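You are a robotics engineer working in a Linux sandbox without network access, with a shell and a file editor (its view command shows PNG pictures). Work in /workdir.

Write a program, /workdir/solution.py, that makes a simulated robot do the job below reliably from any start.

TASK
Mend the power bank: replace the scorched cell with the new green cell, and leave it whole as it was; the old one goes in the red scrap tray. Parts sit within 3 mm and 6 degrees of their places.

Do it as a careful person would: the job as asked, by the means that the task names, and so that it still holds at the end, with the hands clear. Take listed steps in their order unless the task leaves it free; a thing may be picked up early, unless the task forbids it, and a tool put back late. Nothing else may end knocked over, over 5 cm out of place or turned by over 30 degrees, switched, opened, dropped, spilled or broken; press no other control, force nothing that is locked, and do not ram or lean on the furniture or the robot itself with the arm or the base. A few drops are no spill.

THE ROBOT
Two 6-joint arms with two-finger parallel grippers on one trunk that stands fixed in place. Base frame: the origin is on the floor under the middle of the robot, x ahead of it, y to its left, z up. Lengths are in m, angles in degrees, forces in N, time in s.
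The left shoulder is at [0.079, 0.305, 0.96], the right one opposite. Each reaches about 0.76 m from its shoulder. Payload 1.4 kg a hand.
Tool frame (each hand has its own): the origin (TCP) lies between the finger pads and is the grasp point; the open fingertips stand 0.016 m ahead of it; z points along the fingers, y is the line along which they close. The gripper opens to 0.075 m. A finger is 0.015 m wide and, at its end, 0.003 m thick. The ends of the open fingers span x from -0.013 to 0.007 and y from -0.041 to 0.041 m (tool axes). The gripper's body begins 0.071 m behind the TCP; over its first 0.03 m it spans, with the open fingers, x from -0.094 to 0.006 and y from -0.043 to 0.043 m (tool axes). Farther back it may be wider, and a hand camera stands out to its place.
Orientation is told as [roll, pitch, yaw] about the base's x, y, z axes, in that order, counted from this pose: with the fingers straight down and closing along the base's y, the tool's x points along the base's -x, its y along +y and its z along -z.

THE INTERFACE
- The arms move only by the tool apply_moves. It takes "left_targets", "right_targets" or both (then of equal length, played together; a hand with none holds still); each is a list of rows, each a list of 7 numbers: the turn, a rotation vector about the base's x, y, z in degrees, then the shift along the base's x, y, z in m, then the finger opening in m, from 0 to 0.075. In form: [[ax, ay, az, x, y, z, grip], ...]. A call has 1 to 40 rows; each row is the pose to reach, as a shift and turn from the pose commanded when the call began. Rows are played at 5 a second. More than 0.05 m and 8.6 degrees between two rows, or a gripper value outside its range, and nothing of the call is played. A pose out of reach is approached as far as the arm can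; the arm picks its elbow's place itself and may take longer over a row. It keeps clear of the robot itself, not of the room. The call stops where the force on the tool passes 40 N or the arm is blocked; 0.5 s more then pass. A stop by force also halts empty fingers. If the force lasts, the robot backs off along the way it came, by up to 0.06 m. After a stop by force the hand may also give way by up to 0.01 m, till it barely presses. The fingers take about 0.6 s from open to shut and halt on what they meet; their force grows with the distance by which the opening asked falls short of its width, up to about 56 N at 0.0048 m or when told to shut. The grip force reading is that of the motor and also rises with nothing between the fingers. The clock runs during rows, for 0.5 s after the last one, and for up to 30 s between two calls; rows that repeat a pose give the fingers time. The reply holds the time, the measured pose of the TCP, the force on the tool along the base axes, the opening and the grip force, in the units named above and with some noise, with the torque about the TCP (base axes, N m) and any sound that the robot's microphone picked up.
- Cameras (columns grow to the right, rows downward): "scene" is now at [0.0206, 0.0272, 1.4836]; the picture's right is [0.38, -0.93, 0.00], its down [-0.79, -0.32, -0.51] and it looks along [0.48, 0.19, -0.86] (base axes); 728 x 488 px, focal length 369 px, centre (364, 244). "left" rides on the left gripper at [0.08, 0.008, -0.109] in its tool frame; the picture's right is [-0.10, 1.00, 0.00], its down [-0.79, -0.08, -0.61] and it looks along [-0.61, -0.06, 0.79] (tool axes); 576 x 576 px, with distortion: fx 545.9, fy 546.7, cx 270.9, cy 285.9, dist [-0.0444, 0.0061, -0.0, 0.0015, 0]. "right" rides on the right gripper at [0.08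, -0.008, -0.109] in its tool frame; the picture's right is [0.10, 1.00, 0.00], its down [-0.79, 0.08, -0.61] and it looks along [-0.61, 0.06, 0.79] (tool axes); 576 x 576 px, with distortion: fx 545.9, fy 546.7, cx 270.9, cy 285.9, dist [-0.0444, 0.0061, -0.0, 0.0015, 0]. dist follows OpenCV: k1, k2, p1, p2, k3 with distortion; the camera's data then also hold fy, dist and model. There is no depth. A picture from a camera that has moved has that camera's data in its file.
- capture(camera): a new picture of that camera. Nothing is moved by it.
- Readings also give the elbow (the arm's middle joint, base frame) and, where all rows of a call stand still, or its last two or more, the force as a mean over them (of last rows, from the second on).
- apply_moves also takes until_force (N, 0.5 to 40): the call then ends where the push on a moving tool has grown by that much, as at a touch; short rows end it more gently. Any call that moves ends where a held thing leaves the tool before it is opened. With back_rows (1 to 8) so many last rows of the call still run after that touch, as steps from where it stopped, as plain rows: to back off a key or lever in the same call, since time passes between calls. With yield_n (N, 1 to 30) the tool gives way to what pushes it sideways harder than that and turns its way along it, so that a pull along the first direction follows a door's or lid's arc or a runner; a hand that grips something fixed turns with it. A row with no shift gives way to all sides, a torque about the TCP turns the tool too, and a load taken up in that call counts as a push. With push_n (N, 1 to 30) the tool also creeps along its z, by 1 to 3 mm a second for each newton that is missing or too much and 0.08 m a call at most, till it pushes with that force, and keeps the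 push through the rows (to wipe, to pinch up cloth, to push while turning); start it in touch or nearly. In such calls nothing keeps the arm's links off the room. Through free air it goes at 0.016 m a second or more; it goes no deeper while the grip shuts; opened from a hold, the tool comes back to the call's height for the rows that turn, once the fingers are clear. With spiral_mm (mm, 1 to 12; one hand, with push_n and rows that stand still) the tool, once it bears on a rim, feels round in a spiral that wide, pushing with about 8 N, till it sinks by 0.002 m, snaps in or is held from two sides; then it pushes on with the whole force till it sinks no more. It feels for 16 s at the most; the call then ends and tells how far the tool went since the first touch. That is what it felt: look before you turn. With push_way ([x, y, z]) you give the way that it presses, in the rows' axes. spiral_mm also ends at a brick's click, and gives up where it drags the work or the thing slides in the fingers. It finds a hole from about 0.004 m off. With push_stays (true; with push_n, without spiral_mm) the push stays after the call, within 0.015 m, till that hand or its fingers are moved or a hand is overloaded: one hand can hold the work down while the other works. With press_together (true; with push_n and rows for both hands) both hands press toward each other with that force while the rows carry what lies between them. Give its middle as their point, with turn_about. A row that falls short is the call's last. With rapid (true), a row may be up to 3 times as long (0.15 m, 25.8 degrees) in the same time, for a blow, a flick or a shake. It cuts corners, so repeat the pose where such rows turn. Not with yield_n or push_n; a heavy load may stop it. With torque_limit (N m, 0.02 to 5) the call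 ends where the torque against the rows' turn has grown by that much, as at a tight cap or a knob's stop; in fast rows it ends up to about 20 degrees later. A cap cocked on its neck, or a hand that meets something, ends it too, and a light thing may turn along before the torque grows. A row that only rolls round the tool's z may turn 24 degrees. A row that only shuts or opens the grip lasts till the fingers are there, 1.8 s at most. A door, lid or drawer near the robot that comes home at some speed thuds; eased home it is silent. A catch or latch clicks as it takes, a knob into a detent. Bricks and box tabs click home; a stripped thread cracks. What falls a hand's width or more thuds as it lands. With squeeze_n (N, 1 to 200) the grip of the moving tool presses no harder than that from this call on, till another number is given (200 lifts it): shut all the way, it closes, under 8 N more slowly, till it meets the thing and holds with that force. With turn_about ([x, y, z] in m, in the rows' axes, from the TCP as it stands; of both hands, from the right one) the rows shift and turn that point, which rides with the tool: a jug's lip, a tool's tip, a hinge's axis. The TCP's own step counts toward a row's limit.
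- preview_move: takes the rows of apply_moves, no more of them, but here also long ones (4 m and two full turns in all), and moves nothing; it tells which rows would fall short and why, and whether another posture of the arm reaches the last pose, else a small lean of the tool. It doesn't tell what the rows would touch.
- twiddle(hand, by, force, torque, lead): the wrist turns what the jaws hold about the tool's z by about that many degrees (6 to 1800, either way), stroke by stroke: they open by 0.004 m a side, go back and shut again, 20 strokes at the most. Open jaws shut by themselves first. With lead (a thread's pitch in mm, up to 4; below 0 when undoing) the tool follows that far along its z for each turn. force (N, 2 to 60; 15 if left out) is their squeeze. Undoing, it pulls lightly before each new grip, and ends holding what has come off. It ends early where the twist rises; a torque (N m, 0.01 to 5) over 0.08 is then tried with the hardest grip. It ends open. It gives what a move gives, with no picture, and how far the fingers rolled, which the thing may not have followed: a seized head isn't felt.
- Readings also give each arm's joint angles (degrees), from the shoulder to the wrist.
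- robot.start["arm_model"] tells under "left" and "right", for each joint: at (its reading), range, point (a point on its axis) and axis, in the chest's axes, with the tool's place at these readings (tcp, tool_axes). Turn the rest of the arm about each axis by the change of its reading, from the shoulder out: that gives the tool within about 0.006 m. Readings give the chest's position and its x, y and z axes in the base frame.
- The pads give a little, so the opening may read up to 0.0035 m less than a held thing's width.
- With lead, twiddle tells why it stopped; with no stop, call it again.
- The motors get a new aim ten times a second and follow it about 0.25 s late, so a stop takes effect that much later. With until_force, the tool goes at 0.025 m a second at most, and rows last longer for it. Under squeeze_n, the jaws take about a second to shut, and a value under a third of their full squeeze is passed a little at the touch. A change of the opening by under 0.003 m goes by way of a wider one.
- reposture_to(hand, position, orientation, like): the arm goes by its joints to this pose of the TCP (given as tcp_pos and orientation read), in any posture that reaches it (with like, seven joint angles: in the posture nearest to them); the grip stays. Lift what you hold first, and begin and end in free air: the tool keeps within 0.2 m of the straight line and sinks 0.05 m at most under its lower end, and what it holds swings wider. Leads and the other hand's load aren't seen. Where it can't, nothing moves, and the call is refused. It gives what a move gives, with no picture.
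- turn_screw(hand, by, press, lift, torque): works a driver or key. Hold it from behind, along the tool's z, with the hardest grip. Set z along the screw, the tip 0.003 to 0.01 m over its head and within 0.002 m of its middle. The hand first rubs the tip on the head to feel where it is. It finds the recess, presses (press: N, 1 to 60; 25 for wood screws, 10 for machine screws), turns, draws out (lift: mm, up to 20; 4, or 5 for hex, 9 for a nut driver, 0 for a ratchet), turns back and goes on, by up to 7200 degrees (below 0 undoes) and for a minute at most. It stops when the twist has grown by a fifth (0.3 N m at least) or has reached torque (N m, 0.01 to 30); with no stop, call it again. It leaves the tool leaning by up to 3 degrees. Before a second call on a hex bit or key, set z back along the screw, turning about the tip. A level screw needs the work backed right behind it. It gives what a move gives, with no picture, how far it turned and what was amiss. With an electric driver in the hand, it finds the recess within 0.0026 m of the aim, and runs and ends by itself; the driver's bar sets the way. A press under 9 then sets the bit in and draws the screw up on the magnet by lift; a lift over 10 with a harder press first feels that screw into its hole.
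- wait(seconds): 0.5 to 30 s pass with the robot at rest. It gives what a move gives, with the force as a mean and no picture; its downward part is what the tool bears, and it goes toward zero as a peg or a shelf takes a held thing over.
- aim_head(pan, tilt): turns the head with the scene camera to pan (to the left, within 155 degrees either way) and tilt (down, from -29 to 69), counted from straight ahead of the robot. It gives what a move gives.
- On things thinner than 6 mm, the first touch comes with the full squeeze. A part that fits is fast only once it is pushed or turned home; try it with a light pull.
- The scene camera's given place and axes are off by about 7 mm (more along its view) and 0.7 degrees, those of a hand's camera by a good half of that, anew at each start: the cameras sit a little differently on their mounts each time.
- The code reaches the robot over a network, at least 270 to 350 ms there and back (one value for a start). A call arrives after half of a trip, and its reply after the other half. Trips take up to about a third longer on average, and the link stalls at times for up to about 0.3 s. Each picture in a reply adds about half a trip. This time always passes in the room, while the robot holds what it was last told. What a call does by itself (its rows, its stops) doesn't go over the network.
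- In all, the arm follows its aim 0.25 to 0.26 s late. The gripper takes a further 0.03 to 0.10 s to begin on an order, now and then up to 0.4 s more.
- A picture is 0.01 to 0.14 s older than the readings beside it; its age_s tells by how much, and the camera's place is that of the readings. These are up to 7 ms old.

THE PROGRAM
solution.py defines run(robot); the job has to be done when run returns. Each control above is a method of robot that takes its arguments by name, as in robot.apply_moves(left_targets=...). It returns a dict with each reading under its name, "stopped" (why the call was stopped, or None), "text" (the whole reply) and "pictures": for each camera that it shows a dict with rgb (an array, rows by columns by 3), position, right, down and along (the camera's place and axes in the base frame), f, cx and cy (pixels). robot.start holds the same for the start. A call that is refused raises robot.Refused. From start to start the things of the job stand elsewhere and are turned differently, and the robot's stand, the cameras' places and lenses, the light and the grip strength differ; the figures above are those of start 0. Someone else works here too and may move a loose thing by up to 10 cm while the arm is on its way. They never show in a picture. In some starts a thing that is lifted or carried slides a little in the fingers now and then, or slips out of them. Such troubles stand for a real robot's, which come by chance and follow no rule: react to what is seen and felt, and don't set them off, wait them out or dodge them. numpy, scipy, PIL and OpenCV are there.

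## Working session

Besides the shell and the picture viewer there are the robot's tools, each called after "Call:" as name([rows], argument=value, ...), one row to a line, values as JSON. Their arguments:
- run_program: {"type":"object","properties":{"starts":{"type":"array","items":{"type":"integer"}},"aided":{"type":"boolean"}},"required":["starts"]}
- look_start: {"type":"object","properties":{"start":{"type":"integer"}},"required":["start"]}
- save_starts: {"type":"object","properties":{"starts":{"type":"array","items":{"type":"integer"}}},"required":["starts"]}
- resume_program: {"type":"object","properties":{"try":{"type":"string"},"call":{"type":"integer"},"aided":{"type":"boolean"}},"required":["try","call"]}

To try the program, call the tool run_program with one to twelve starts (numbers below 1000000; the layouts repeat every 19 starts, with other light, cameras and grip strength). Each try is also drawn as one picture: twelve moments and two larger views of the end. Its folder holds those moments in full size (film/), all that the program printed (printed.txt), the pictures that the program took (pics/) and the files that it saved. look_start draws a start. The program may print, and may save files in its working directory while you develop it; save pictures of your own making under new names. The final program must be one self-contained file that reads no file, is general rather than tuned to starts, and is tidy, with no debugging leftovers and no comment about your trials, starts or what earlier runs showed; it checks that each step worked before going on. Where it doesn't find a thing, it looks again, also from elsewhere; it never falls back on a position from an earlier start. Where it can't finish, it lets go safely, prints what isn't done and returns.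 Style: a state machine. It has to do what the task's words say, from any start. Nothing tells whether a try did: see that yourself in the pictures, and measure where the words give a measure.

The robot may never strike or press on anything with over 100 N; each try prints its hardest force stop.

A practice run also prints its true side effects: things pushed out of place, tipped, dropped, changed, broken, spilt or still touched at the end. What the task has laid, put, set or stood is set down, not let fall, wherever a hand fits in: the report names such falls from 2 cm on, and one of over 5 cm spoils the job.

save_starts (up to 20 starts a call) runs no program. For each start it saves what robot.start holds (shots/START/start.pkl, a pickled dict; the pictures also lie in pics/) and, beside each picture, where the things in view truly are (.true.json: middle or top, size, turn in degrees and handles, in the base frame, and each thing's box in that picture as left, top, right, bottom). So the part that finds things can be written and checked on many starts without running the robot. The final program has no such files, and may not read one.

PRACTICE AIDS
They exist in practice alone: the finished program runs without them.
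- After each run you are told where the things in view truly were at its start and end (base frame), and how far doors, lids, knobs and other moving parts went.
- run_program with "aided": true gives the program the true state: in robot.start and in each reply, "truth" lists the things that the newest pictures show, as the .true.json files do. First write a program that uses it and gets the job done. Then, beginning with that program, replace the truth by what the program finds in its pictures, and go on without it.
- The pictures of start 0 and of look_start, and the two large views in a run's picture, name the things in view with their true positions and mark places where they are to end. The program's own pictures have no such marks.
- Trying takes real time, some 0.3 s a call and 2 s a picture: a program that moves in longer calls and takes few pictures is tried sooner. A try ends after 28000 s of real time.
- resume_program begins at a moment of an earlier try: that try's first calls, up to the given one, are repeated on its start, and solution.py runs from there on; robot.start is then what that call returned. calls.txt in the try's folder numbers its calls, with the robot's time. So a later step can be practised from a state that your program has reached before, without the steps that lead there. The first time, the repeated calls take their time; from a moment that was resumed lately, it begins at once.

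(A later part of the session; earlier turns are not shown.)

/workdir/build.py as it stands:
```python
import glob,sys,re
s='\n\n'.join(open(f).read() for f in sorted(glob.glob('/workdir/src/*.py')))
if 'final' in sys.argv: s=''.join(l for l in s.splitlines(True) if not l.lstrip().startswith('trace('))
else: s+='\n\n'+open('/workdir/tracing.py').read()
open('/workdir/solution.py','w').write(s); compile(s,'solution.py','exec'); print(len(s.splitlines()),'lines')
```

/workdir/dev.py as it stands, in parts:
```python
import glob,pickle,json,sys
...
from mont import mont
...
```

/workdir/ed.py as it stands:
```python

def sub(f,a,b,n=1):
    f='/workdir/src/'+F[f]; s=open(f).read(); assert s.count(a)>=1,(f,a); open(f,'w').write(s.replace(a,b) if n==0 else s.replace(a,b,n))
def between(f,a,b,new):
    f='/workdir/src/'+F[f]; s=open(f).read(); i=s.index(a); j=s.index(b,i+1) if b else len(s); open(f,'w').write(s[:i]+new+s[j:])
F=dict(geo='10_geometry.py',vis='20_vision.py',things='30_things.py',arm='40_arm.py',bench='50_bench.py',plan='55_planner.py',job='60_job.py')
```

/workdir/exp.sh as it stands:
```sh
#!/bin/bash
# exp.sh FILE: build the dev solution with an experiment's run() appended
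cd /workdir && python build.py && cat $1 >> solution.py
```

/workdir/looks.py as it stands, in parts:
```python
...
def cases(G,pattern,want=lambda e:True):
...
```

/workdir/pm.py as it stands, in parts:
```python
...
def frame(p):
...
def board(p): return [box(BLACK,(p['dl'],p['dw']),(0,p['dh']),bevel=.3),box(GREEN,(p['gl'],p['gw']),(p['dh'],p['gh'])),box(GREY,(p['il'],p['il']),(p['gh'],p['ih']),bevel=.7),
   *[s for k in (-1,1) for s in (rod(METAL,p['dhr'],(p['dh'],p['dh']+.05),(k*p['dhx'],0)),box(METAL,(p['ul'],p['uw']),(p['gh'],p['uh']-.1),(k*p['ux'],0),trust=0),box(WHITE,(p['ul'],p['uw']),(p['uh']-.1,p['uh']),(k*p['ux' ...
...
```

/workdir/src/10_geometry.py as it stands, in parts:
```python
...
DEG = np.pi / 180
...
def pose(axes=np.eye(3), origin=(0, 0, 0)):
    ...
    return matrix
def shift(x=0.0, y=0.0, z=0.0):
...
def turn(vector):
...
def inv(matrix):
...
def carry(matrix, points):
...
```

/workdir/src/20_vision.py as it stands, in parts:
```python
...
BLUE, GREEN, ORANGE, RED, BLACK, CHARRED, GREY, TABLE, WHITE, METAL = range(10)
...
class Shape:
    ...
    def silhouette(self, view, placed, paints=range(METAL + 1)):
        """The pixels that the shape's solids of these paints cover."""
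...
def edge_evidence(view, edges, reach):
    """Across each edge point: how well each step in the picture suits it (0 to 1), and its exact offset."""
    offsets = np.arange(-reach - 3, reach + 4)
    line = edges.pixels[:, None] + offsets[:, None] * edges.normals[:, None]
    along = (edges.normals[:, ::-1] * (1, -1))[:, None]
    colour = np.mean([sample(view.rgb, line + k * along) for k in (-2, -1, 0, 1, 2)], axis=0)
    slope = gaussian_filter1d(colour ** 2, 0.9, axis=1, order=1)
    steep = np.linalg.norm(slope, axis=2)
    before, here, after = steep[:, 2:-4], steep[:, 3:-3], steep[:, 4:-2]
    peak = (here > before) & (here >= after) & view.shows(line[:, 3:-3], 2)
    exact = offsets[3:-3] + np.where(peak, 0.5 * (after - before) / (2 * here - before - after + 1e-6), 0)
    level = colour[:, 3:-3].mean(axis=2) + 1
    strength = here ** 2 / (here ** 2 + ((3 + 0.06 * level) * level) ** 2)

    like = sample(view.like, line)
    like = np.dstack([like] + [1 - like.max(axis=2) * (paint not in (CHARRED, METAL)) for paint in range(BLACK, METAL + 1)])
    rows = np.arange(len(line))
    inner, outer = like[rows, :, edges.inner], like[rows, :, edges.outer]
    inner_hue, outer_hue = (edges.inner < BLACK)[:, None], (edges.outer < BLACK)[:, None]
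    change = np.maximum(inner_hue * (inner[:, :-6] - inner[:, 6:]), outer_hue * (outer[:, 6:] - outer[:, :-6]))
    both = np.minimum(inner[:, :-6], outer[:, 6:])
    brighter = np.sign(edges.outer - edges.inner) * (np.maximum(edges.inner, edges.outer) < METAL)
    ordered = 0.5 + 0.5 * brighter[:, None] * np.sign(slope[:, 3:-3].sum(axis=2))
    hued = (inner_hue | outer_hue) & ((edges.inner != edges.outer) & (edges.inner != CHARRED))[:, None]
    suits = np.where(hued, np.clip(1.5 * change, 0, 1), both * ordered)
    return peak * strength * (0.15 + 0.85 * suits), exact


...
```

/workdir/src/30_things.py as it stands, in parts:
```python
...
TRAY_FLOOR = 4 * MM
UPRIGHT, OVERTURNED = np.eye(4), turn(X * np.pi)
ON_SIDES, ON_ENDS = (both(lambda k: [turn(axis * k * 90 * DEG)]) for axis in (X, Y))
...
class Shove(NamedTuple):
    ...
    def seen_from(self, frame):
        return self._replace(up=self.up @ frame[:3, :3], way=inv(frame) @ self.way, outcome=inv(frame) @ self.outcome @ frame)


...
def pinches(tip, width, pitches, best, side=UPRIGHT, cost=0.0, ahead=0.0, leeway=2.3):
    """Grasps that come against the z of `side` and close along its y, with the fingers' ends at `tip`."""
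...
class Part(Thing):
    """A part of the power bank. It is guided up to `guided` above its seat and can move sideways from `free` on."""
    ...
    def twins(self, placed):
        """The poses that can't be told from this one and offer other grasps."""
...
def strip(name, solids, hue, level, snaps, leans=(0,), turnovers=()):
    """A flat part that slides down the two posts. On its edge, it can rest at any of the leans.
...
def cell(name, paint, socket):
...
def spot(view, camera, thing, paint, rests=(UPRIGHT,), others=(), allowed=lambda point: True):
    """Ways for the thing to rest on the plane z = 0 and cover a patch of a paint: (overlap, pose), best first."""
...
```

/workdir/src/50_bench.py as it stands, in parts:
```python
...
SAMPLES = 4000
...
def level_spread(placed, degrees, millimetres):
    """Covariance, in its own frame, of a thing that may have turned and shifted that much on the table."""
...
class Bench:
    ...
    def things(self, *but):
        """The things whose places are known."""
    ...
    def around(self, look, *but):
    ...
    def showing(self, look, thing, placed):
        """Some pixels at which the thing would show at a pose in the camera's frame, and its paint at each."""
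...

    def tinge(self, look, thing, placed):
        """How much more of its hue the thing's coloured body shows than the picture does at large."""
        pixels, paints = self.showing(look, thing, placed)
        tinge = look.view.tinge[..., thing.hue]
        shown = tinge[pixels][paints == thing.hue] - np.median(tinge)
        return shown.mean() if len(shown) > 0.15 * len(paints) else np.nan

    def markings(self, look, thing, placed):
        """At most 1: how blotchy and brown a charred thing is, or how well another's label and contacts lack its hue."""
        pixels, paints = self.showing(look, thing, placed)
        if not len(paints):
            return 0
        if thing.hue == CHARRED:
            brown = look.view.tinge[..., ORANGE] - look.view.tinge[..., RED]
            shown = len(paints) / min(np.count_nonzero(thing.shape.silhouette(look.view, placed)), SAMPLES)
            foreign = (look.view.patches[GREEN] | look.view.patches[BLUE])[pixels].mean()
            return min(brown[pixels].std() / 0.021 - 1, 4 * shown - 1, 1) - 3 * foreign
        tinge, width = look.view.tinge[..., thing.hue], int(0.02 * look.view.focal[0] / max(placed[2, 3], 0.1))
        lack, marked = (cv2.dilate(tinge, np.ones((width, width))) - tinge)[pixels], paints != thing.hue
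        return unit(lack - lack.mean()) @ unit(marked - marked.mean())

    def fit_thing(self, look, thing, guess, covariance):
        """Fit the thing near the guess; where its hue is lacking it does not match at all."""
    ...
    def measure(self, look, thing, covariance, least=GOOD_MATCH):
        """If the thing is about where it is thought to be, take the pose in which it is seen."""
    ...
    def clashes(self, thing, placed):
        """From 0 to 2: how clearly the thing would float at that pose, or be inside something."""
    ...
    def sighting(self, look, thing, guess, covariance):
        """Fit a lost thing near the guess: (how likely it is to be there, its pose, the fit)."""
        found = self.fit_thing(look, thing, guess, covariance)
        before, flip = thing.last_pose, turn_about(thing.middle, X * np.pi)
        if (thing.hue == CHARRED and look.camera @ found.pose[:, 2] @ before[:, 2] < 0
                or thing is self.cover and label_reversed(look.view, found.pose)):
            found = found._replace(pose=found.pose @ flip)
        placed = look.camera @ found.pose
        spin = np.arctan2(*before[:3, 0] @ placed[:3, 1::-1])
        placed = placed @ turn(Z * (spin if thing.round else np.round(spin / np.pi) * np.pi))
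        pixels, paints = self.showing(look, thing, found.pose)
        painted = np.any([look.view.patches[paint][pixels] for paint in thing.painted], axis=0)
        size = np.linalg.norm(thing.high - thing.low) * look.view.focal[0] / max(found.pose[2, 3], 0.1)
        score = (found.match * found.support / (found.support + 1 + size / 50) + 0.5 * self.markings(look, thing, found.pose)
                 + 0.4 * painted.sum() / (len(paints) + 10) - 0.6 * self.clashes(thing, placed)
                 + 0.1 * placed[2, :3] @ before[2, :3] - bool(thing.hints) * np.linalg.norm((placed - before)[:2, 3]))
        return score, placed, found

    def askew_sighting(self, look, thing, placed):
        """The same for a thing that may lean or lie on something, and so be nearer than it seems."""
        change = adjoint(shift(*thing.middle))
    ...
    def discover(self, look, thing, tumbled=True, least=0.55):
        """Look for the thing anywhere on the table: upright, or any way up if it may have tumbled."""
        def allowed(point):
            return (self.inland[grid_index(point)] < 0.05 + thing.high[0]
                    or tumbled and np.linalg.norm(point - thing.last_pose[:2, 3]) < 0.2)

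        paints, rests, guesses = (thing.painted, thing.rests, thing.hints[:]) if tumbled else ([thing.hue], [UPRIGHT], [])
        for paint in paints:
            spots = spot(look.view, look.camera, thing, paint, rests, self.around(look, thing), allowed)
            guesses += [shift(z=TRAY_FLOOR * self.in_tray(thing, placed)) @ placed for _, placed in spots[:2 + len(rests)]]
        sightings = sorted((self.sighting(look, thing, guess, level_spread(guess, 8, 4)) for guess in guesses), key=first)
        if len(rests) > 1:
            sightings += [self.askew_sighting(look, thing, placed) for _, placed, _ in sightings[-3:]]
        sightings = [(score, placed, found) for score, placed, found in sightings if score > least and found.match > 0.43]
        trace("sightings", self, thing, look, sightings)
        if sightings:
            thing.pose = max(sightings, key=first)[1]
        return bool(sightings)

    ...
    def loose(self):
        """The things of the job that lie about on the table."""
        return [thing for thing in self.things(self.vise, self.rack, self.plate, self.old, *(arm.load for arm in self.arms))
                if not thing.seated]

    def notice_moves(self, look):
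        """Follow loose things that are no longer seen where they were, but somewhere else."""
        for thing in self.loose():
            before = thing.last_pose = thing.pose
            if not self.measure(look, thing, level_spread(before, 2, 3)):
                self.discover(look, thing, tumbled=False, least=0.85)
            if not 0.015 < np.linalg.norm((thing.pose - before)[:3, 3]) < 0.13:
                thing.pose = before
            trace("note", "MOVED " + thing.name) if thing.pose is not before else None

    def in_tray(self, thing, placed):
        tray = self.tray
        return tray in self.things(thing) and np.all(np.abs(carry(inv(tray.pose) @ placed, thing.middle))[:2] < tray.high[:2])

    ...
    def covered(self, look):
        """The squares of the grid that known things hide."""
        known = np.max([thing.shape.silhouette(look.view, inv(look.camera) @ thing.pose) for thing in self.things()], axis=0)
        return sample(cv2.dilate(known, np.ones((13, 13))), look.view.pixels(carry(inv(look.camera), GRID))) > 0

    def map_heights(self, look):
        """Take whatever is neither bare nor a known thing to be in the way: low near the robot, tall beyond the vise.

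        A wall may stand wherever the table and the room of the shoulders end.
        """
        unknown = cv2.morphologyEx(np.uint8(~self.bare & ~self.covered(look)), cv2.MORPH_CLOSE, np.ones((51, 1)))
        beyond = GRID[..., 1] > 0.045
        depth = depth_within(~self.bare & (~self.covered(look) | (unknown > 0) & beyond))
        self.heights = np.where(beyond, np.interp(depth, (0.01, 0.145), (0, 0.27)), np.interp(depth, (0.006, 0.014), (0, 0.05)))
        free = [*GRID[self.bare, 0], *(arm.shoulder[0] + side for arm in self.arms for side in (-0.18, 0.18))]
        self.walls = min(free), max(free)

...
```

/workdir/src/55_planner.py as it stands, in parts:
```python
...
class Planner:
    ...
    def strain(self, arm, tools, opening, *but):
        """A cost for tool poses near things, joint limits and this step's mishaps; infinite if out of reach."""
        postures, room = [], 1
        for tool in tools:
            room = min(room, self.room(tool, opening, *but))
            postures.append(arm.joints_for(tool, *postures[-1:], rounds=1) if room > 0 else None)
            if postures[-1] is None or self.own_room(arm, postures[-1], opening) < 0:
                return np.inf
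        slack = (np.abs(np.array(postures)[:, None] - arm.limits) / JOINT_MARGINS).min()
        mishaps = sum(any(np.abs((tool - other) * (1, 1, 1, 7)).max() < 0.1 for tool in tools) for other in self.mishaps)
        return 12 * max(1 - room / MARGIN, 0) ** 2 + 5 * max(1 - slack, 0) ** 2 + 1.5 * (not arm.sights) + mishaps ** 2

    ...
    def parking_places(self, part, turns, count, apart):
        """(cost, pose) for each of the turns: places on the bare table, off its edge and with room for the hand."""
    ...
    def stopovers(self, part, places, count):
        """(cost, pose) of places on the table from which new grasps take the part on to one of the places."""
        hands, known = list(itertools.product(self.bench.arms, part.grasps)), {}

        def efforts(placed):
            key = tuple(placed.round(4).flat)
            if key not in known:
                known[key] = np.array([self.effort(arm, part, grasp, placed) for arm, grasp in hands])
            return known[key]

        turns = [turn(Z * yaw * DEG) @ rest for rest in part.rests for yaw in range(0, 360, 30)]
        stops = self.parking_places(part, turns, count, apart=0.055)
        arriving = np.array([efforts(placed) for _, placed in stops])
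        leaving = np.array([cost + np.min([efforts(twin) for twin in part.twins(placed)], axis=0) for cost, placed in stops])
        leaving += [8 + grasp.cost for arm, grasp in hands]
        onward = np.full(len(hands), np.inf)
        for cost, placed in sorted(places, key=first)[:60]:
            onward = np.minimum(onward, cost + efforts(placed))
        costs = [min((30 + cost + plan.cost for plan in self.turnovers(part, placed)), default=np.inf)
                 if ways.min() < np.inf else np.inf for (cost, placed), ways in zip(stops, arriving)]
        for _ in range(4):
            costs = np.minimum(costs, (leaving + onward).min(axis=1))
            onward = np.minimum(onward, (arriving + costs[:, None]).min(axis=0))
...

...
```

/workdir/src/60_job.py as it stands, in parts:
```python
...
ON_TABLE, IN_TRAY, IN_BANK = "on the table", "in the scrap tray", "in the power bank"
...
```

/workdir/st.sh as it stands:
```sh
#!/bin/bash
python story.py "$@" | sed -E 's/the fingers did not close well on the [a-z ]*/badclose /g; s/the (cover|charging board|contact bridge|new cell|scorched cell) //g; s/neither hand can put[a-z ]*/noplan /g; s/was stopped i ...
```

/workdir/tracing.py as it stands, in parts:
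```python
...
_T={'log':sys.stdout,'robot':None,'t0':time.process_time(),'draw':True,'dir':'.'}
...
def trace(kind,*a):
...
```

```bash
cd /workdir; grep -B2 MOVED runs/*/log.txt | grep -v "^--" | sed 's/  */ /g; s/runs.//; s/.log.txt//' | cut -c1-190 | head -40
```

```text
011_start47- 146 measure scrap tray False 0.31 5 [0. 0.01 0.02 1.1 1. 0.32] mid [-199.2 -79.52 12.47] TRUE [-199.4 -80.61 12. ] yaw 0.0 tilt 0
011_start47- 146 measure scrap tray True 0.57 2 [ 0. 0. -0.3 -1.93 -0.14 -0.61] mid [-214.6 -93.22 11.39] TRUE [-199.4 -80.61 12. ] yaw 0.0 tilt 0
011_start47: 146 MOVED scrap tray
011_start47- 176 measure scrap tray False 0.46 2 [ 0. -0. -0.02 0.13 -0.31 0. ] mid [-214.29 -93.09 11.4 ] TRUE [-199.4 -80.61 12. ] yaw 0.0 tilt 0
011_start47- 176 measure scrap tray True 0.9 13 [ 0.01 -0. 0.74 0.45 3.84 0.05] mid [-184.89 -93.99 12.05] TRUE [-199.4 -80.61 12. ] yaw 0.0 tilt 0
011_start47: 176 MOVED scrap tray
011_start54- 192 measure cover False 0.49 15 [ 0.03 0.03 0.22 1.41 -1.81 -0.18] mid [-188.76 99.92 40.59] TRUE [-189.5 101.82 39. ] yaw 0.0 tilt 0
011_start54- 192 measure cover True 0.51 14 [ 0.05 -0.02 -5.3 -2.16 -3.61 0.1 ] mid [-225. 56.24 39.25] TRUE [-189.5 101.82 39. ] yaw 0.0 tilt 0
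011_start54: 192 MOVED cover
011_start54- 222 measure cover False 0.23 7 [ 0.08 0.01 0.08 0.92 -3.33 -0.1 ] mid [-228.18 54.76 39.15] TRUE [-189.5 101.82 39. ] yaw 0.0 tilt 0
011_start54- 222 measure cover True 0.51 15 [-0.01 0.01 0.73 -0.35 0.91 0.05] mid [-191.68 97.78 39.2 ] TRUE [-189.5 101.82 39. ] yaw 0.0 tilt 0
011_start54: 222 MOVED cover
017_start84- 44 measure scrap tray False 0.49 9 [-0. 0.01 0.2 0.48 -0.26 -0.03] mid [-204.48 -80.89 11.97] TRUE [-200.11 -79.9 12. ] yaw 0.0 tilt 0
017_start84- 44 sightings scrap tray | +z0 s0.62 m0.50 [-190. -95. 12.] TRUE [-200.11 -79.9 12. ] yaw 0.0 tilt 0
017_start84: 44 MOVED scrap tray
017_start84- 119 measure scrap tray False 0.2 4 [ 0. 0.01 -0.47 -0.38 2.37 0.2 ] mid [-193.77 -79.07 5.24] TRUE [-199.4 -79.2 12. ] yaw 0.0 tilt 0
017_start84- 119 sightings scrap tray | +z0 s0.64 m0.53 [-225. -95. 12.] TRUE [-199.4 -79.2 12. ] yaw 0.0 tilt 0
017_start84: 119 MOVED scrap tray
017_start84- 154 measure scrap tray False 0.3 4 [ 0. -0. 0.11 0.23 -0.44 0.02] mid [-224.71 -94.87 11.73] TRUE [-199.4 -79.2 12. ] yaw 0.0 tilt 0
017_start84- 154 sightings scrap tray | +z0 s0.93 m0.68 [-189. -95. 12.] TRUE [-199.4 -79.2 12. ] yaw 0.0 tilt 0
017_start84: 154 MOVED scrap tray
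023_start62- 230 measure contact bridge False 0.48 18 [-0.03 0.03 -0.69 0.28 0.85 0.34] mid [274.8 30.74 4.55] TRUE [276. 24. 4.] yaw 0.0 tilt 0
023_start62- 230 sightings contact bridge | +z0 s0.85 m0.49 [302. 26. 5.] TRUE [276. 24. 4.] yaw 0.0 tilt 0
023_start62: 230 MOVED contact bridge
023_start69- 178 measure scrap tray False 0.0 0 [ 0. 0. 0. 0. -0. 0.] mid [-199.86 -81.06 11.33] TRUE [-199.4 -79.2 12. ] yaw -1.0 tilt 0
023_start69- 178 sightings scrap tray | +z0 s1.10 m0.97 [-185. -61. 12.] TRUE [-199.4 -79.2 12. ] yaw -1.0 tilt 0
023_start69: 178 MOVED scrap tray
028_start267- 58 measure scrap tray False 0.0 0 [ 0. 0. 0. -0. 0. -0.] mid [ 48.52 -126.77 11.87] TRUE [ 47. -126. 12.] yaw 105.0 tilt 0
028_start267- 58 sightings scrap tray | +z0 s1.07 m0.98 [ 64. -141. 12.] TRUE [ 47. -126. 12.] yaw 105.0 tilt 0
028_start267: 58 MOVED scrap tray
028_start267- 89 measure scrap tray False 0.43 11 [-0.01 -0. -0.42 -3.21 -0.15 0.74] mid [ 67.26 -140.19 12.76] TRUE [ 47. -126. 12.] yaw 105.0 tilt 0
028_start267- 89 sightings scrap tray | +z0 s1.33 m0.93 [ 49. -129. 12.] TRUE [ 47. -126. 12.] yaw 105.0 tilt 0
028_start267: 89 MOVED scrap tray
028_start270- 137 measure cover False 0.25 8 [ 0. -0.04 0.23 -1.72 1.38 0.27] mid [-206. 80.24 29.2 ] TRUE [-196. 93. 39.] yaw -32.0 tilt 0
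028_start270- 137 sightings cover | +z0 s1.23 m0.87 [-195. 93. 39.] TRUE [-196. 93. 39.] yaw -32.0 tilt 0
028_start270: 137 MOVED cover
030_start312- 192 measure scrap tray False 0.0 0 [0. 0. 0. 0. 0. 0.] mid [-199.01 -80.37 11.65] TRUE [-199.4 -79.2 12. ] yaw 0.0 tilt 0
030_start312- 192 sightings scrap tray | +z0 s0.94 m0.95 [-218. -95. 12.] TRUE [-199.4 -79.2 12. ] yaw 0.0 tilt 0
030_start312: 192 MOVED scrap tray
030_start312- 227 measure scrap tray False 0.0 0 [0. 0. 0. 0. 0. 0.] mid [-217.57 -94.52 11.89] TRUE [-199.4 -79.2 12. ] yaw 0.0 tilt 0
```

```bash
cd /workdir; export OMP_NUM_THREADS=1 OPENBLAS_NUM_THREADS=1; cat > p.py <<'EOF'
from ed import *
sub('bench','''    def tinge(self, look, thing, placed):''','''    def share_shown(self, look, thing, placed):
        whole = np.count_nonzero(thing.shape.silhouette(look.view, placed))
        return len(self.showing(look, thing, placed)[1]) / np.clip(whole, 1, SAMPLES)

    def tinge(self, look, thing, placed):''')
sub('bench','''            shown = len(paints) / min(np.count_nonzero(thing.shape.silhouette(look.view, placed)), SAMPLES)
''','')
sub('bench','4 * shown - 1, 1)','4 * self.share_shown(look, thing, placed) - 1, 1)')
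sub('bench','''            if not self.measure(look, thing, level_spread(before, 2, 3)):
''','''            in_view = self.share_shown(look, thing, inv(look.camera) @ before) > 0.5
            if in_view and not self.measure(look, thing, level_spread(before, 2, 3), least=0.4):
''')
# long lines
sub('vis','''    like = np.dstack([like] + [1 - like.max(axis=2) * (paint not in (CHARRED, METAL)) for paint in range(BLACK, METAL + 1)])''',
'''    like = np.dstack([like] + [1 - like.max(axis=2) * (paint not in (CHARRED, METAL))
                               for paint in range(BLACK, METAL + 1)])''')
sub('things','''        return self._replace(up=self.up @ frame[:3, :3], way=inv(frame) @ self.way, outcome=inv(frame) @ self.outcome @ frame)''',
'''        return self._replace(up=self.up @ frame[:3, :3], way=inv(frame) @ self.way,
                             outcome=inv(frame) @ self.outcome @ frame)''')
sub('bench','''"""At most 1: how blotchy and brown a charred thing is, or how well another's label and contacts lack its hue."""''',
'''"""Up to 1: how blotchy and brown a charred thing is, or how well another's label and contacts stand out."""''')
sub('bench','''        score = (found.match * found.support / (found.support + 1 + size / 50) + 0.5 * self.markings(look, thing, found.pose)
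                 + 0.4 * painted.sum() / (len(paints) + 10) - 0.6 * self.clashes(thing, placed)
                 + 0.1 * placed[2, :3] @ before[2, :3] - bool(thing.hints) * np.linalg.norm((placed - before)[:2, 3]))
''','''        score = (found.match * found.support / (found.support + 1 + size / 50)
                 + 0.5 * self.markings(look, thing, found.pose)
                 + 0.4 * painted.sum() / (len(paints) + 10)
                 + 0.1 * placed[2, :3] @ before[2, :3]
                 - 0.6 * self.clashes(thing, placed)
                 - bool(thing.hints) * np.linalg.norm((placed - before)[:2, 3]))
''')
between('bench','''        paints, rests, guesses = (thing.painted''','''        trace("sightings"''','''        paints, rests = (thing.painted, thing.rests) if tumbled else ([thing.hue], [UPRIGHT])
        guesses = thing.hints[:] if tumbled else []
        for paint in paints:
            spots = spot(look.view, look.camera, thing, paint, rests, self.around(look, thing), allowed)
            guesses += [shift(z=TRAY_FLOOR * self.in_tray(thing, placed)) @ placed
                        for _, placed in spots[:2 + len(rests)]]
        sightings = [self.sighting(look, thing, guess, level_spread(guess, 8, 4)) for guess in guesses]
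        sightings.sort(key=first)
        if len(rests) > 1:
            sightings += [self.askew_sighting(look, thing, placed) for _, placed, _ in sightings[-3:]]
        sightings = [(score, placed, found) for score, placed, found in sightings
                     if score > least and found.match > 0.43]
''')
sub('bench','''        return [thing for thing in self.things(self.vise, self.rack, self.plate, self.old, *(arm.load for arm in self.arms))
                if not thing.seated]''','''        loads = [arm.load for arm in self.arms]
        return [thing for thing in self.things(self.vise, self.rack, self.plate, self.old, *loads) if not thing.seated]''')
sub('bench','''        return tray in self.things(thing) and np.all(np.abs(carry(inv(tray.pose) @ placed, thing.middle))[:2] < tray.high[:2])''',
'''        return (tray in self.things(thing)
                and np.all(np.abs(carry(inv(tray.pose) @ placed, thing.middle))[:2] < tray.high[:2]))''')
sub('bench','''        known = np.max([thing.shape.silhouette(look.view, inv(look.camera) @ thing.pose) for thing in self.things()], axis=0)''',
'''        known = np.max([thing.shape.silhouette(look.view, inv(look.camera) @ thing.pose)
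                        for thing in self.things()], axis=0)''')
sub('bench','''        self.heights = np.where(beyond, np.interp(depth, (0.01, 0.145), (0, 0.27)), np.interp(depth, (0.006, 0.014), (0, 0.05)))''',
'''        self.heights = np.where(beyond, np.interp(depth, (0.01, 0.145), (0, 0.27)),
                                np.interp(depth, (0.006, 0.014), (0, 0.05)))''')
sub('plan','''        mishaps = sum(any(np.abs((tool - other) * (1, 1, 1, 7)).max() < 0.1 for tool in tools) for other in self.mishaps)''',
'''        mishaps = sum(any(np.abs((tool - other) * (1, 1, 1, 7)).max() < 0.1 for tool in tools)
                      for other in self.mishaps)''')
sub('plan','''        leaving = np.array([cost + np.min([efforts(twin) for twin in part.twins(placed)], axis=0) for cost, placed in stops])''',
'''        leaving = np.array([cost + np.min([efforts(twin) for twin in part.twins(placed)], axis=0)
                            for cost, placed in stops])''')
EOF
PYTHONPATH=. python p.py; python build.py; awk 'length>120 {print FILENAME": "FNR": "$0}' src/*.py
cat > t46.py <<'EOF'
from t20 import *
for run in sys.argv[1:]:
    out=[]
    for b,look,t,e in looks.cases(vars(dev),run,lambda e:e['state']=='replan' and e['kind']=='measure'):
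        s=b.share_shown(look,t,inv(look.camera)@t.pose); m=b.fit_thing(look,t,t.pose,level_spread(t.pose,2,3)).match
        out.append(f"{t.name.split()[-1][:3]}{s:.1f}/{m:.1f}"+'!'*(s>.5 and m<.4).real)
    print(run,*out)
EOF
python t46.py 034_start369 030_start312 028_start267 023_start69 032_start345 | cut -c1-700
```

```text
2101 linesTraceback (most recent call last):
  File "/workdir/t46.py", line 6, in <module>
    out.append(f"{t.name.split()[-1][:3]}{s:.1f}/{m:.1f}"+'!'*(s>.5 and m<.4).real)
                                                          ~~~^~~~~~~~~~~~~~~~~~~~~
TypeError: can't multiply sequence by non-int of type 'numpy.bool'
```

```bash
cd /workdir; export OMP_NUM_THREADS=1 OPENBLAS_NUM_THREADS=1; sed -i "s/'!'\*(s>.5 and m<.4).real/'!'*bool(s>.5 and m<.4)/" t46.py; python t46.py 034_start369 030_start312 028_start267 023_start69 032_start345 | cut -c1-600
```

```text
034_start369 tra0.1/1.0 cel0.8/0.9 tra0.0/0.0 cov0.9/0.8 cel0.8/0.9 tra0.0/0.0 cov0.9/0.8 boa0.2/0.8 cel0.8/0.9 tra0.3/1.0 cov0.9/0.8 boa0.4/0.5 cel0.7/0.9 tra0.7/1.0 cov0.0/0.0 boa0.8/0.4! cel0.4/0.0 tra0.3/1.0 cov0.3/1.0 boa0.8/0.4! cel0.0/0.0 tra0.6/1.0 cov0.0/0.0 boa0.8/0.3! cel0.4/0.0 tra0.4/1.0 cov0.9/0.8 boa0.4/0.6 cel0.8/0.9
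030_start312 tra0.1/0.9 cel0.8/0.8 tra0.0/0.0 cel0.1/0.0 tra0.0/0.0 cov1.0/0.8 cel0.8/0.9 tra0.0/0.0 cov1.0/0.8 boa0.0/0.0 cel0.8/0.8 tra0.4/0.9 cov0.9/0.9 boa0.8/0.7 cel0.8/0.9 tra0.0/0.0 cov0.9/0.9 boa0.0/0.0 bri0.0/0.0 cel0.9/0.9 tra0.0/0.0 cov0.9/0.8 boa0.1/0.8 bri0.4/0.5 tra0.0/0.1 cov0.9/0.9 boa0.6/0.7 tra0.3/0.9 cov0.9/0.9
028_start267 tra1.0/0.9 cel0.8/0.9 tra0.0/0.0 cel0.8/0.8 tra0.9/0.4 cel0.7/0.8 tra1.0/0.9 cel0.8/0.8 tra1.0/0.9 cel0.7/0.5 tra1.0/0.9 cov0.9/0.9 cel0.8/0.8 tra1.0/0.9 cov0.9/0.9 boa0.5/0.7 cel0.8/0.8 tra1.0/0.9 cov0.9/0.9 boa0.8/0.7 bri0.9/0.9 cel0.8/0.8 tra0.8/0.9 cov0.9/0.9 boa0.0/0.0 bri0.9/0.9 tra0.9/0.9 cov0.9/0.9 boa0.9/0.7 bri0.9/0.9 tra0.9/0.9 cov0.9/0.9 boa0.9/0.7 bri0.9/0.9 tra0.9/0.9 cov0.9/0.9 boa0.9/0.7 bri0.9/0.9 tra0.0/0.0 cov0.6/0.9 boa0.9/0.0! tra0.9/0.9 cov0.9/0.9 tra0.2/0.9 tra0.4/0.9
023_start69 tra0.6/1.0 cel0.7/0.9 tra0.4/0.9 cov0.9/0.8 cel0.4/0.9 tra0.4/0.9 cov0.9/0.8 boa0.2/0.7 cel0.4/1.0 tra0.4/0.9 cov0.9/0.8 boa0.3/0.7 bri0.9/0.7 cel0.7/0.8 tra0.7/1.0 cov0.9/0.8 boa0.0/0.0 bri0.9/0.7 cel0.7/0.9 tra0.1/0.0 cov0.9/0.8 boa0.0/0.0 bri0.9/0.7
032_start345 tra1.0/1.0 cel0.8/0.9 tra0.9/1.0 cov0.9/0.9 cel0.8/0.9 tra1.0/1.0 cov0.9/0.9 boa0.3/0.8 cel0.8/0.9 tra1.0/1.0 cov0.9/0.9 boa0.9/0.7 bri0.8/0.7 cel0.8/0.9 tra0.9/1.0 cov0.9/0.9 boa0.1/0.7 bri0.5/0.0! tra0.9/1.0 cov0.9/0.9 boa0.9/0.7 tra0.9/1.0 cov0.9/0.9 tra0.9/1.0
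```

```bash
cd /workdir; cat > p.py <<'EOF'
from ed import *
between('things','def strip(','def cell(','''def strip(name, solids, hue, level, snaps, leans=(0,), turnovers=()):
    """A flat part that slides down the two posts. It can stand on an end, and on its edge at any of the leans."""
    grasps, rests = [], [*ON_ENDS]
    for x in (0, -22, 22, -40, 40):
        grasps += [grasp._replace(seats=grasp.seats and abs(x) < 30)
                   for grasp in pinches((x, 0, 3), 21.4, range(-25, 46, 10), 5, cost=abs(x) / 5)]
        grasps += pinches((x, 0, 6), 21.4, (-20, 5, 30), 5, OVERTURNED, abs(x) / 5)
    for x, (z, side) in itertools.product((-30, 30), ((3, UPRIGHT), (6, OVERTURNED))):
        grasps += pinches((x, 0, z), 21.4, (-55, -40, 45, 55), 5, side, 4)
    for lean, side in itertools.product(leans, (-1, 1)):
        rests.append(turn(X * side * (90 + lean) * DEG))
        grasps += pinches(5 * Z - lean / 5 * rests[-1][2, :3], 10.5 + lean / 4, (-20, 5, 30), 5, inv(rests[-1]))
    turnovers = itertools.chain(turnovers, *map(lay_overs, leans))
    return Part(name, solids, hue, rests, grasps, turnovers, (0, 0, level), 102.2 - level, 102.2 - level, snaps)


''')
EOF
PYTHONPATH=. python p.py
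cat > e7.py <<'EOF'

class FlipJob(Job):
    """first lays the board on its back, then has to right it"""
    def places(self):
        if self.place!='back': return super().places()
        return self.planner.parking_places(self.part,[turn(Z*h*DEG)@OVERTURNED for h in range(0,360,30)],count=5,apart=.04)
    def choose(self):
        self.bench.board.turnovers=[] if self.place=='back' else self.all_turnovers
        if self.place=='back' and self.part.pose[2,2]<-.5: return self.step_done
        return super().choose()
def run(robot):
    robot=Rec(robot); _T['robot']=robot; _T['log']=open('log.txt','w'); _T['looks']=open('looks.pkl','wb')
    j=FlipJob(robot); b=j.bench; j.all_turnovers=b.board.turnovers
    j.steps=j.steps[:1]+[(b.board,'back'),(b.board,IN_BANK)]
    import contextlib,io,traceback
    try:
        with contextlib.redirect_stdout(_T['log']): j.run()
        print('left',len(j.steps))
    except Exception: traceback.print_exc(file=_T['log']); _T['log'].flush(); print('CRASH')
    robot.aim_head(pan=-150,tilt=-25)
EOF
./exp.sh e7.py
```

```text
2096 lines
```

Call:
run_program(starts=[369,373,374,376,377,378], aided=true)

```text
start 369: the program ran to its end; ended at 118 s after 37 calls; force stops 0; side effects: none; picture: runs/035_start369/film.png
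truly, at the start (base frame, m): new green cell middle [0.582, 0.304, 0.763], turned 3.0 degrees; blue cover middle [0.431, 0.389, 0.807], turned -45.0 degrees; red scrap tray top [0.233, 0.474, 0.734], turned -45.0 degrees; red scrap tray middle [0.233, 0.474, 0.742], turned -45.0 degrees; zoom lens middle [0.007, 0.792, 0.776], turned -45.0 degrees
truly, at the end (base frame, m): green cell middle [0.424, 0.396, 0.783], turned -45.0 degrees; new green cell middle [0.582, 0.304, 0.763], turned 3.0 degrees; green cell middle [0.454, 0.367, 0.783], turned -45.0 degrees; orange contact bridge middle [0.431, 0.389, 0.82], turned -45.0 degrees; charging board middle [0.431, 0.389, 0.834], turned -45.0 degrees; blue cover middle [0.356, 0.302, 0.769], turned -44.0 degrees; scorched cell middle [0.439, 0.381, 0.783], turned -45.0 degrees
left 2

start 373: the program ran to its end; ended at 987 s after 297 calls; force stops 2, the hardest at 40 N; side effects: none; picture: runs/035_start373/film.png
truly, at the start (base frame, m): new green cell middle [0.578, 0.287, 0.763], turned 108.0 degrees; blue cover middle [0.431, 0.318, 0.807], turned -45.0 degrees; red scrap tray top [0.233, 0.403, 0.734], turned -45.0 degrees; red scrap tray middle [0.233, 0.403, 0.742], turned -45.0 degrees; white cell holder middle [0.509, 0.141, 0.739], turned -45.0 degrees; power bank leaflet middle [0.626, 0.455, 0.863], turned -41.0 degrees
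truly, at the end (base frame, m): new green cell middle [0.578, 0.287, 0.763], turned 108.0 degrees; orange contact bridge middle [0.431, 0.318, 0.82], turned -45.0 degrees; charging board middle [0.431, 0.318, 0.834], turned -45.0 degrees; blue cover middle [0.359, 0.228, 0.769], turned -45.0 degrees
left 0

start 374: the program ran to its end; ended at 681 s after 243 calls; force stops 0; side effects: none; picture: runs/035_start374/film.png
truly, at the start (base frame, m): new green cell middle [0.366, -0.136, 0.763], turned 108.0 degrees; blue cover middle [0.48, -0.03, 0.807], turned -90.0 degrees; red scrap tray top [0.4, 0.17, 0.734], turned -90.0 degrees; red scrap tray middle [0.4, 0.17, 0.742], turned -90.0 degrees; white cell holder middle [0.41, -0.21, 0.739], turned -90.0 degrees
truly, at the end (base frame, m): charging board middle [0.48, -0.03, 0.834], turned -90.0 degrees; white cell holder middle [0.41, -0.21, 0.739], turned -90.0 degrees; red scrap tray middle [0.4, 0.17, 0.742], turned -90.0 degrees; small monitor middle [0.645, 0.435, 0.775], turned -90.0 degrees
left 0

start 376: the program ran to its end; ended at 716 s after 256 calls; force stops 0; side effects: none; picture: runs/035_start376/film.png
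truly, at the start (base frame, m): new green cell middle [0.449, -0.176, 0.763], turned 121.0 degrees; blue cover middle [0.53, -0.18, 0.807], turned -90.0 degrees; red scrap tray top [0.45, 0.02, 0.734], turned -90.0 degrees; red scrap tray middle [0.45, 0.02, 0.742], turned -90.0 degrees; white cell holder middle [0.46, -0.36, 0.739], turned -90.0 degrees
truly, at the end (base frame, m): new green cell middle [0.449, -0.176, 0.763], turned 121.0 degrees; green cell middle [0.53, -0.211, 0.783], turned -90.0 degrees; orange contact bridge middle [0.53, -0.18, 0.82], turned -90.0 degrees; charging board middle [0.53, -0.18, 0.834], turned -90.0 degrees; blue cover middle [0.615, -0.363, 0.769], turned -150.0 degrees; white cell holder middle [0.46, -0.36, 0.739], turned -90.0 degrees
left 0

start 377: the program ran to its end; ended at 528 s after 199 calls; force stops 0; side effects: none; picture: runs/035_start377/film.png
truly, at the start (base frame, m): new green cell middle [0.624, 0.029, 0.763], turned 75.0 degrees; blue cover middle [0.502, 0.247, 0.807], turned -45.0 degrees; red scrap tray top [0.453, 0.131, 0.734], turned -78.0 degrees; red scrap tray middle [0.453, 0.131, 0.742], turned -78.0 degrees; white cell holder middle [0.58, 0.071, 0.739], turned -45.0 degrees
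truly, at the end (base frame, m): new green cell middle [0.624, 0.029, 0.763], turned 75.0 degrees; orange contact bridge middle [0.502, 0.247, 0.82], turned -45.0 degrees; charging board middle [0.502, 0.247, 0.834], turned -45.0 degrees; red scrap tray top [0.453, 0.131, 0.734], turned -78.0 degrees
left 0

start 378: the program ran to its end; ended at 829 s after 287 calls; force stops 0; side effects: none; picture: runs/035_start378/film.png
truly, at the start (base frame, m): new green cell middle [0.405, -0.122, 0.763], turned -22.0 degrees; blue cover middle [0.48, -0.13, 0.807], turned -90.0 degrees; red scrap tray top [0.4, 0.07, 0.734], turned -90.0 degrees; red scrap tray middle [0.4, 0.07, 0.742], turned -90.0 degrees; white cell holder middle [0.41, -0.31, 0.739], turned -90.0 degrees; power bank leaflet middle [0.668, -0.146, 0.863], turned -93.0 degrees
truly, at the end (base frame, m): new green cell middle [0.405, -0.122, 0.763], turned -22.0 degrees; green cell middle [0.48, -0.161, 0.783], turned -90.0 degrees; charging board middle [0.48, -0.13, 0.834], turned -90.0 degrees; blue cover middle [0.475, -0.403, 0.769], turned -121.0 degrees; scorched cell middle [0.48, -0.14, 0.783], turned -90.0 degrees; white cell holder middle [0.41, -0.31, 0.739], turned -90.0 degrees; red scrap tray middle [0.4, 0.07, 0.742], turned -90.0 degrees
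left 0
```

```bash
cd /workdir; ./st.sh 035 | cut -c1-1100; grep -E "TROUBLE" runs/035_start373/log.txt | cut -c1-200
```

```text
# 035_start369 cpu 292 (+z0 m0.58 [8 -114 39]) !35 noplan 
# 035_start373 cpu 527 (-x0 m0.90 [271 -8 55]) l55>-x0 !66 gone (-x0 m0.89 [271 -9 56]) l56>-x0 (-x0 m0.89 [271 -9 55]) l59>-x0 (-x0 m0.89 [270 -8 55]) l64>-x0 (-x0 m0.89 [271 -8 55]) l71>-x0 (-x0 m0.90 [271 -9 56]) l80>-x0 (-x0 m0.89 [270 -9 55]) l90>-x0 (-z0 m0.85 [-216 91 6]) l6>+y40 SHOVE@148 (+y41 m0.93 [-209 101 8]) l46>+y0 !165 something holds the left arm back !168 the left arm  5 (left hand): !181 the left arm  3 (left hand): (-z0 m0.60 [-203 111 7]) l0>-y41 !198 gone (+y0 m0.79 [-203 105 11]) l37>+y0 (+y0 m0.86 [-219 95 11]) l3>+z0 SHOVE@233 (+z0 m0.89 [-207 91 9]) l12>+z0 (+z0 m0.91 [-180 55 10]) l4>+z0
# 035_start374 cpu 467 (+z0 m0.88 [227 99 9]) r96>+x0 (+x0 m0.83 [-141 98 56]) l61>+x0 (+x0 m0.90 [-162 40 52]) r20>-z0 SHOVE@147 (+y41 m0.91 [234 120 8]) r51>+y40 !164 badclose (+y0 m0.87 [234 123 10]) r4>+z0 SHOVE@179 (+z0 m0.89 [239 109 9]) r7>+z0 !198 badclose (+z0 m0.88 [240 110 9]) r8>+z0
# 035_start376 cpu 433 !22 the right arm  17 (right han (+z0 m0.86 [0 1 78]) r10>+z0 (+z0 m0.90 [-44 -141 8]) l50>-x0 (-x0 m0.86 [84 -111 55]) r13>-z0 SHOVE@149 (+y40 m0.94 [-40 -161 8]) r48>+y40 !171 the right arm  5 (right hand (+y0 m0.86 [-40 -161 9]) r34>+y0 (+y0 m0.81 [-50 -137 9]) r0>+z0 SHOVE@215 (+z0 m0.90 [-70 -141 8]) r6>+z0
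# 035_start377 cpu 390 !48 something holds the left arm back !55 the left arm  4 (left hand): (-z0 m0.92 [-112 -61 8]) l3>-y41 SHOVE@82 (-y41 m0.94 [-115 -62 8]) l37>-y40 !99 badclose (-y0 m0.76 [-114 -63 10]) l11>+z0 SHOVE@114 (+z0 m0.85 [-125 -68 9]) l3>+z0 !129 gone (+z0 m0.90 [-181 -11 7]) l10>+z0 !164 the way is out of the left arm's reach
# 035_start378 cpu 479 (+z0 m0.87 [-56 -157 8]) r54>+x0 !77 the right arm  32 (right han !78 the right arm  1 (right hand (+z13 m0.87 [132 -87 20]) r62>+z0 (+z0 m0.89 [-58 -137 9]) l53>+x0 (+z0 m0.84 [-55 -157 8]) r56>-x0 (-z0 m0.94 [139 -117 8]) r10>+y41 SHOVE@176 (+y40 m0.80 [140 -124 7]) r54>+y40 !193 the right arm  5 (right hand (+y1 m0.84 [141 -123 9]) r37>+y0 (+y0 m0.81 [-88 -133 10]) l3>+z0 SHOVE@235 (+z0 m0.91 [-104 -133 7]) r6>+z0
  66    TROUBLE the charging board is not where it was
  75    TROUBLE the charging board is not where it was
  84    TROUBLE the charging board is not where it was
  93    TROUBLE the charging board is not where it was
 102    TROUBLE the charging board is not where it was
 111    TROUBLE the charging board is not where it was
 165    TROUBLE something holds the left arm back
 168    TROUBLE the left arm was stopped in row 5 (left hand): the force on the tool passed its limit at 40 N (the readings are from after the stop); the commanded pose is now the measured one
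 175    TROUBLE something holds the left arm back
 181    TROUBLE the left arm was stopped in row 3 (left hand): the force on the tool passed its limit at 40 N (the readings are from after the stop); the commanded pose is now the measured one
 188    TROUBLE something holds the left arm back
 194    TROUBLE something holds the left arm back
 198    TROUBLE the charging board is not where it was
```

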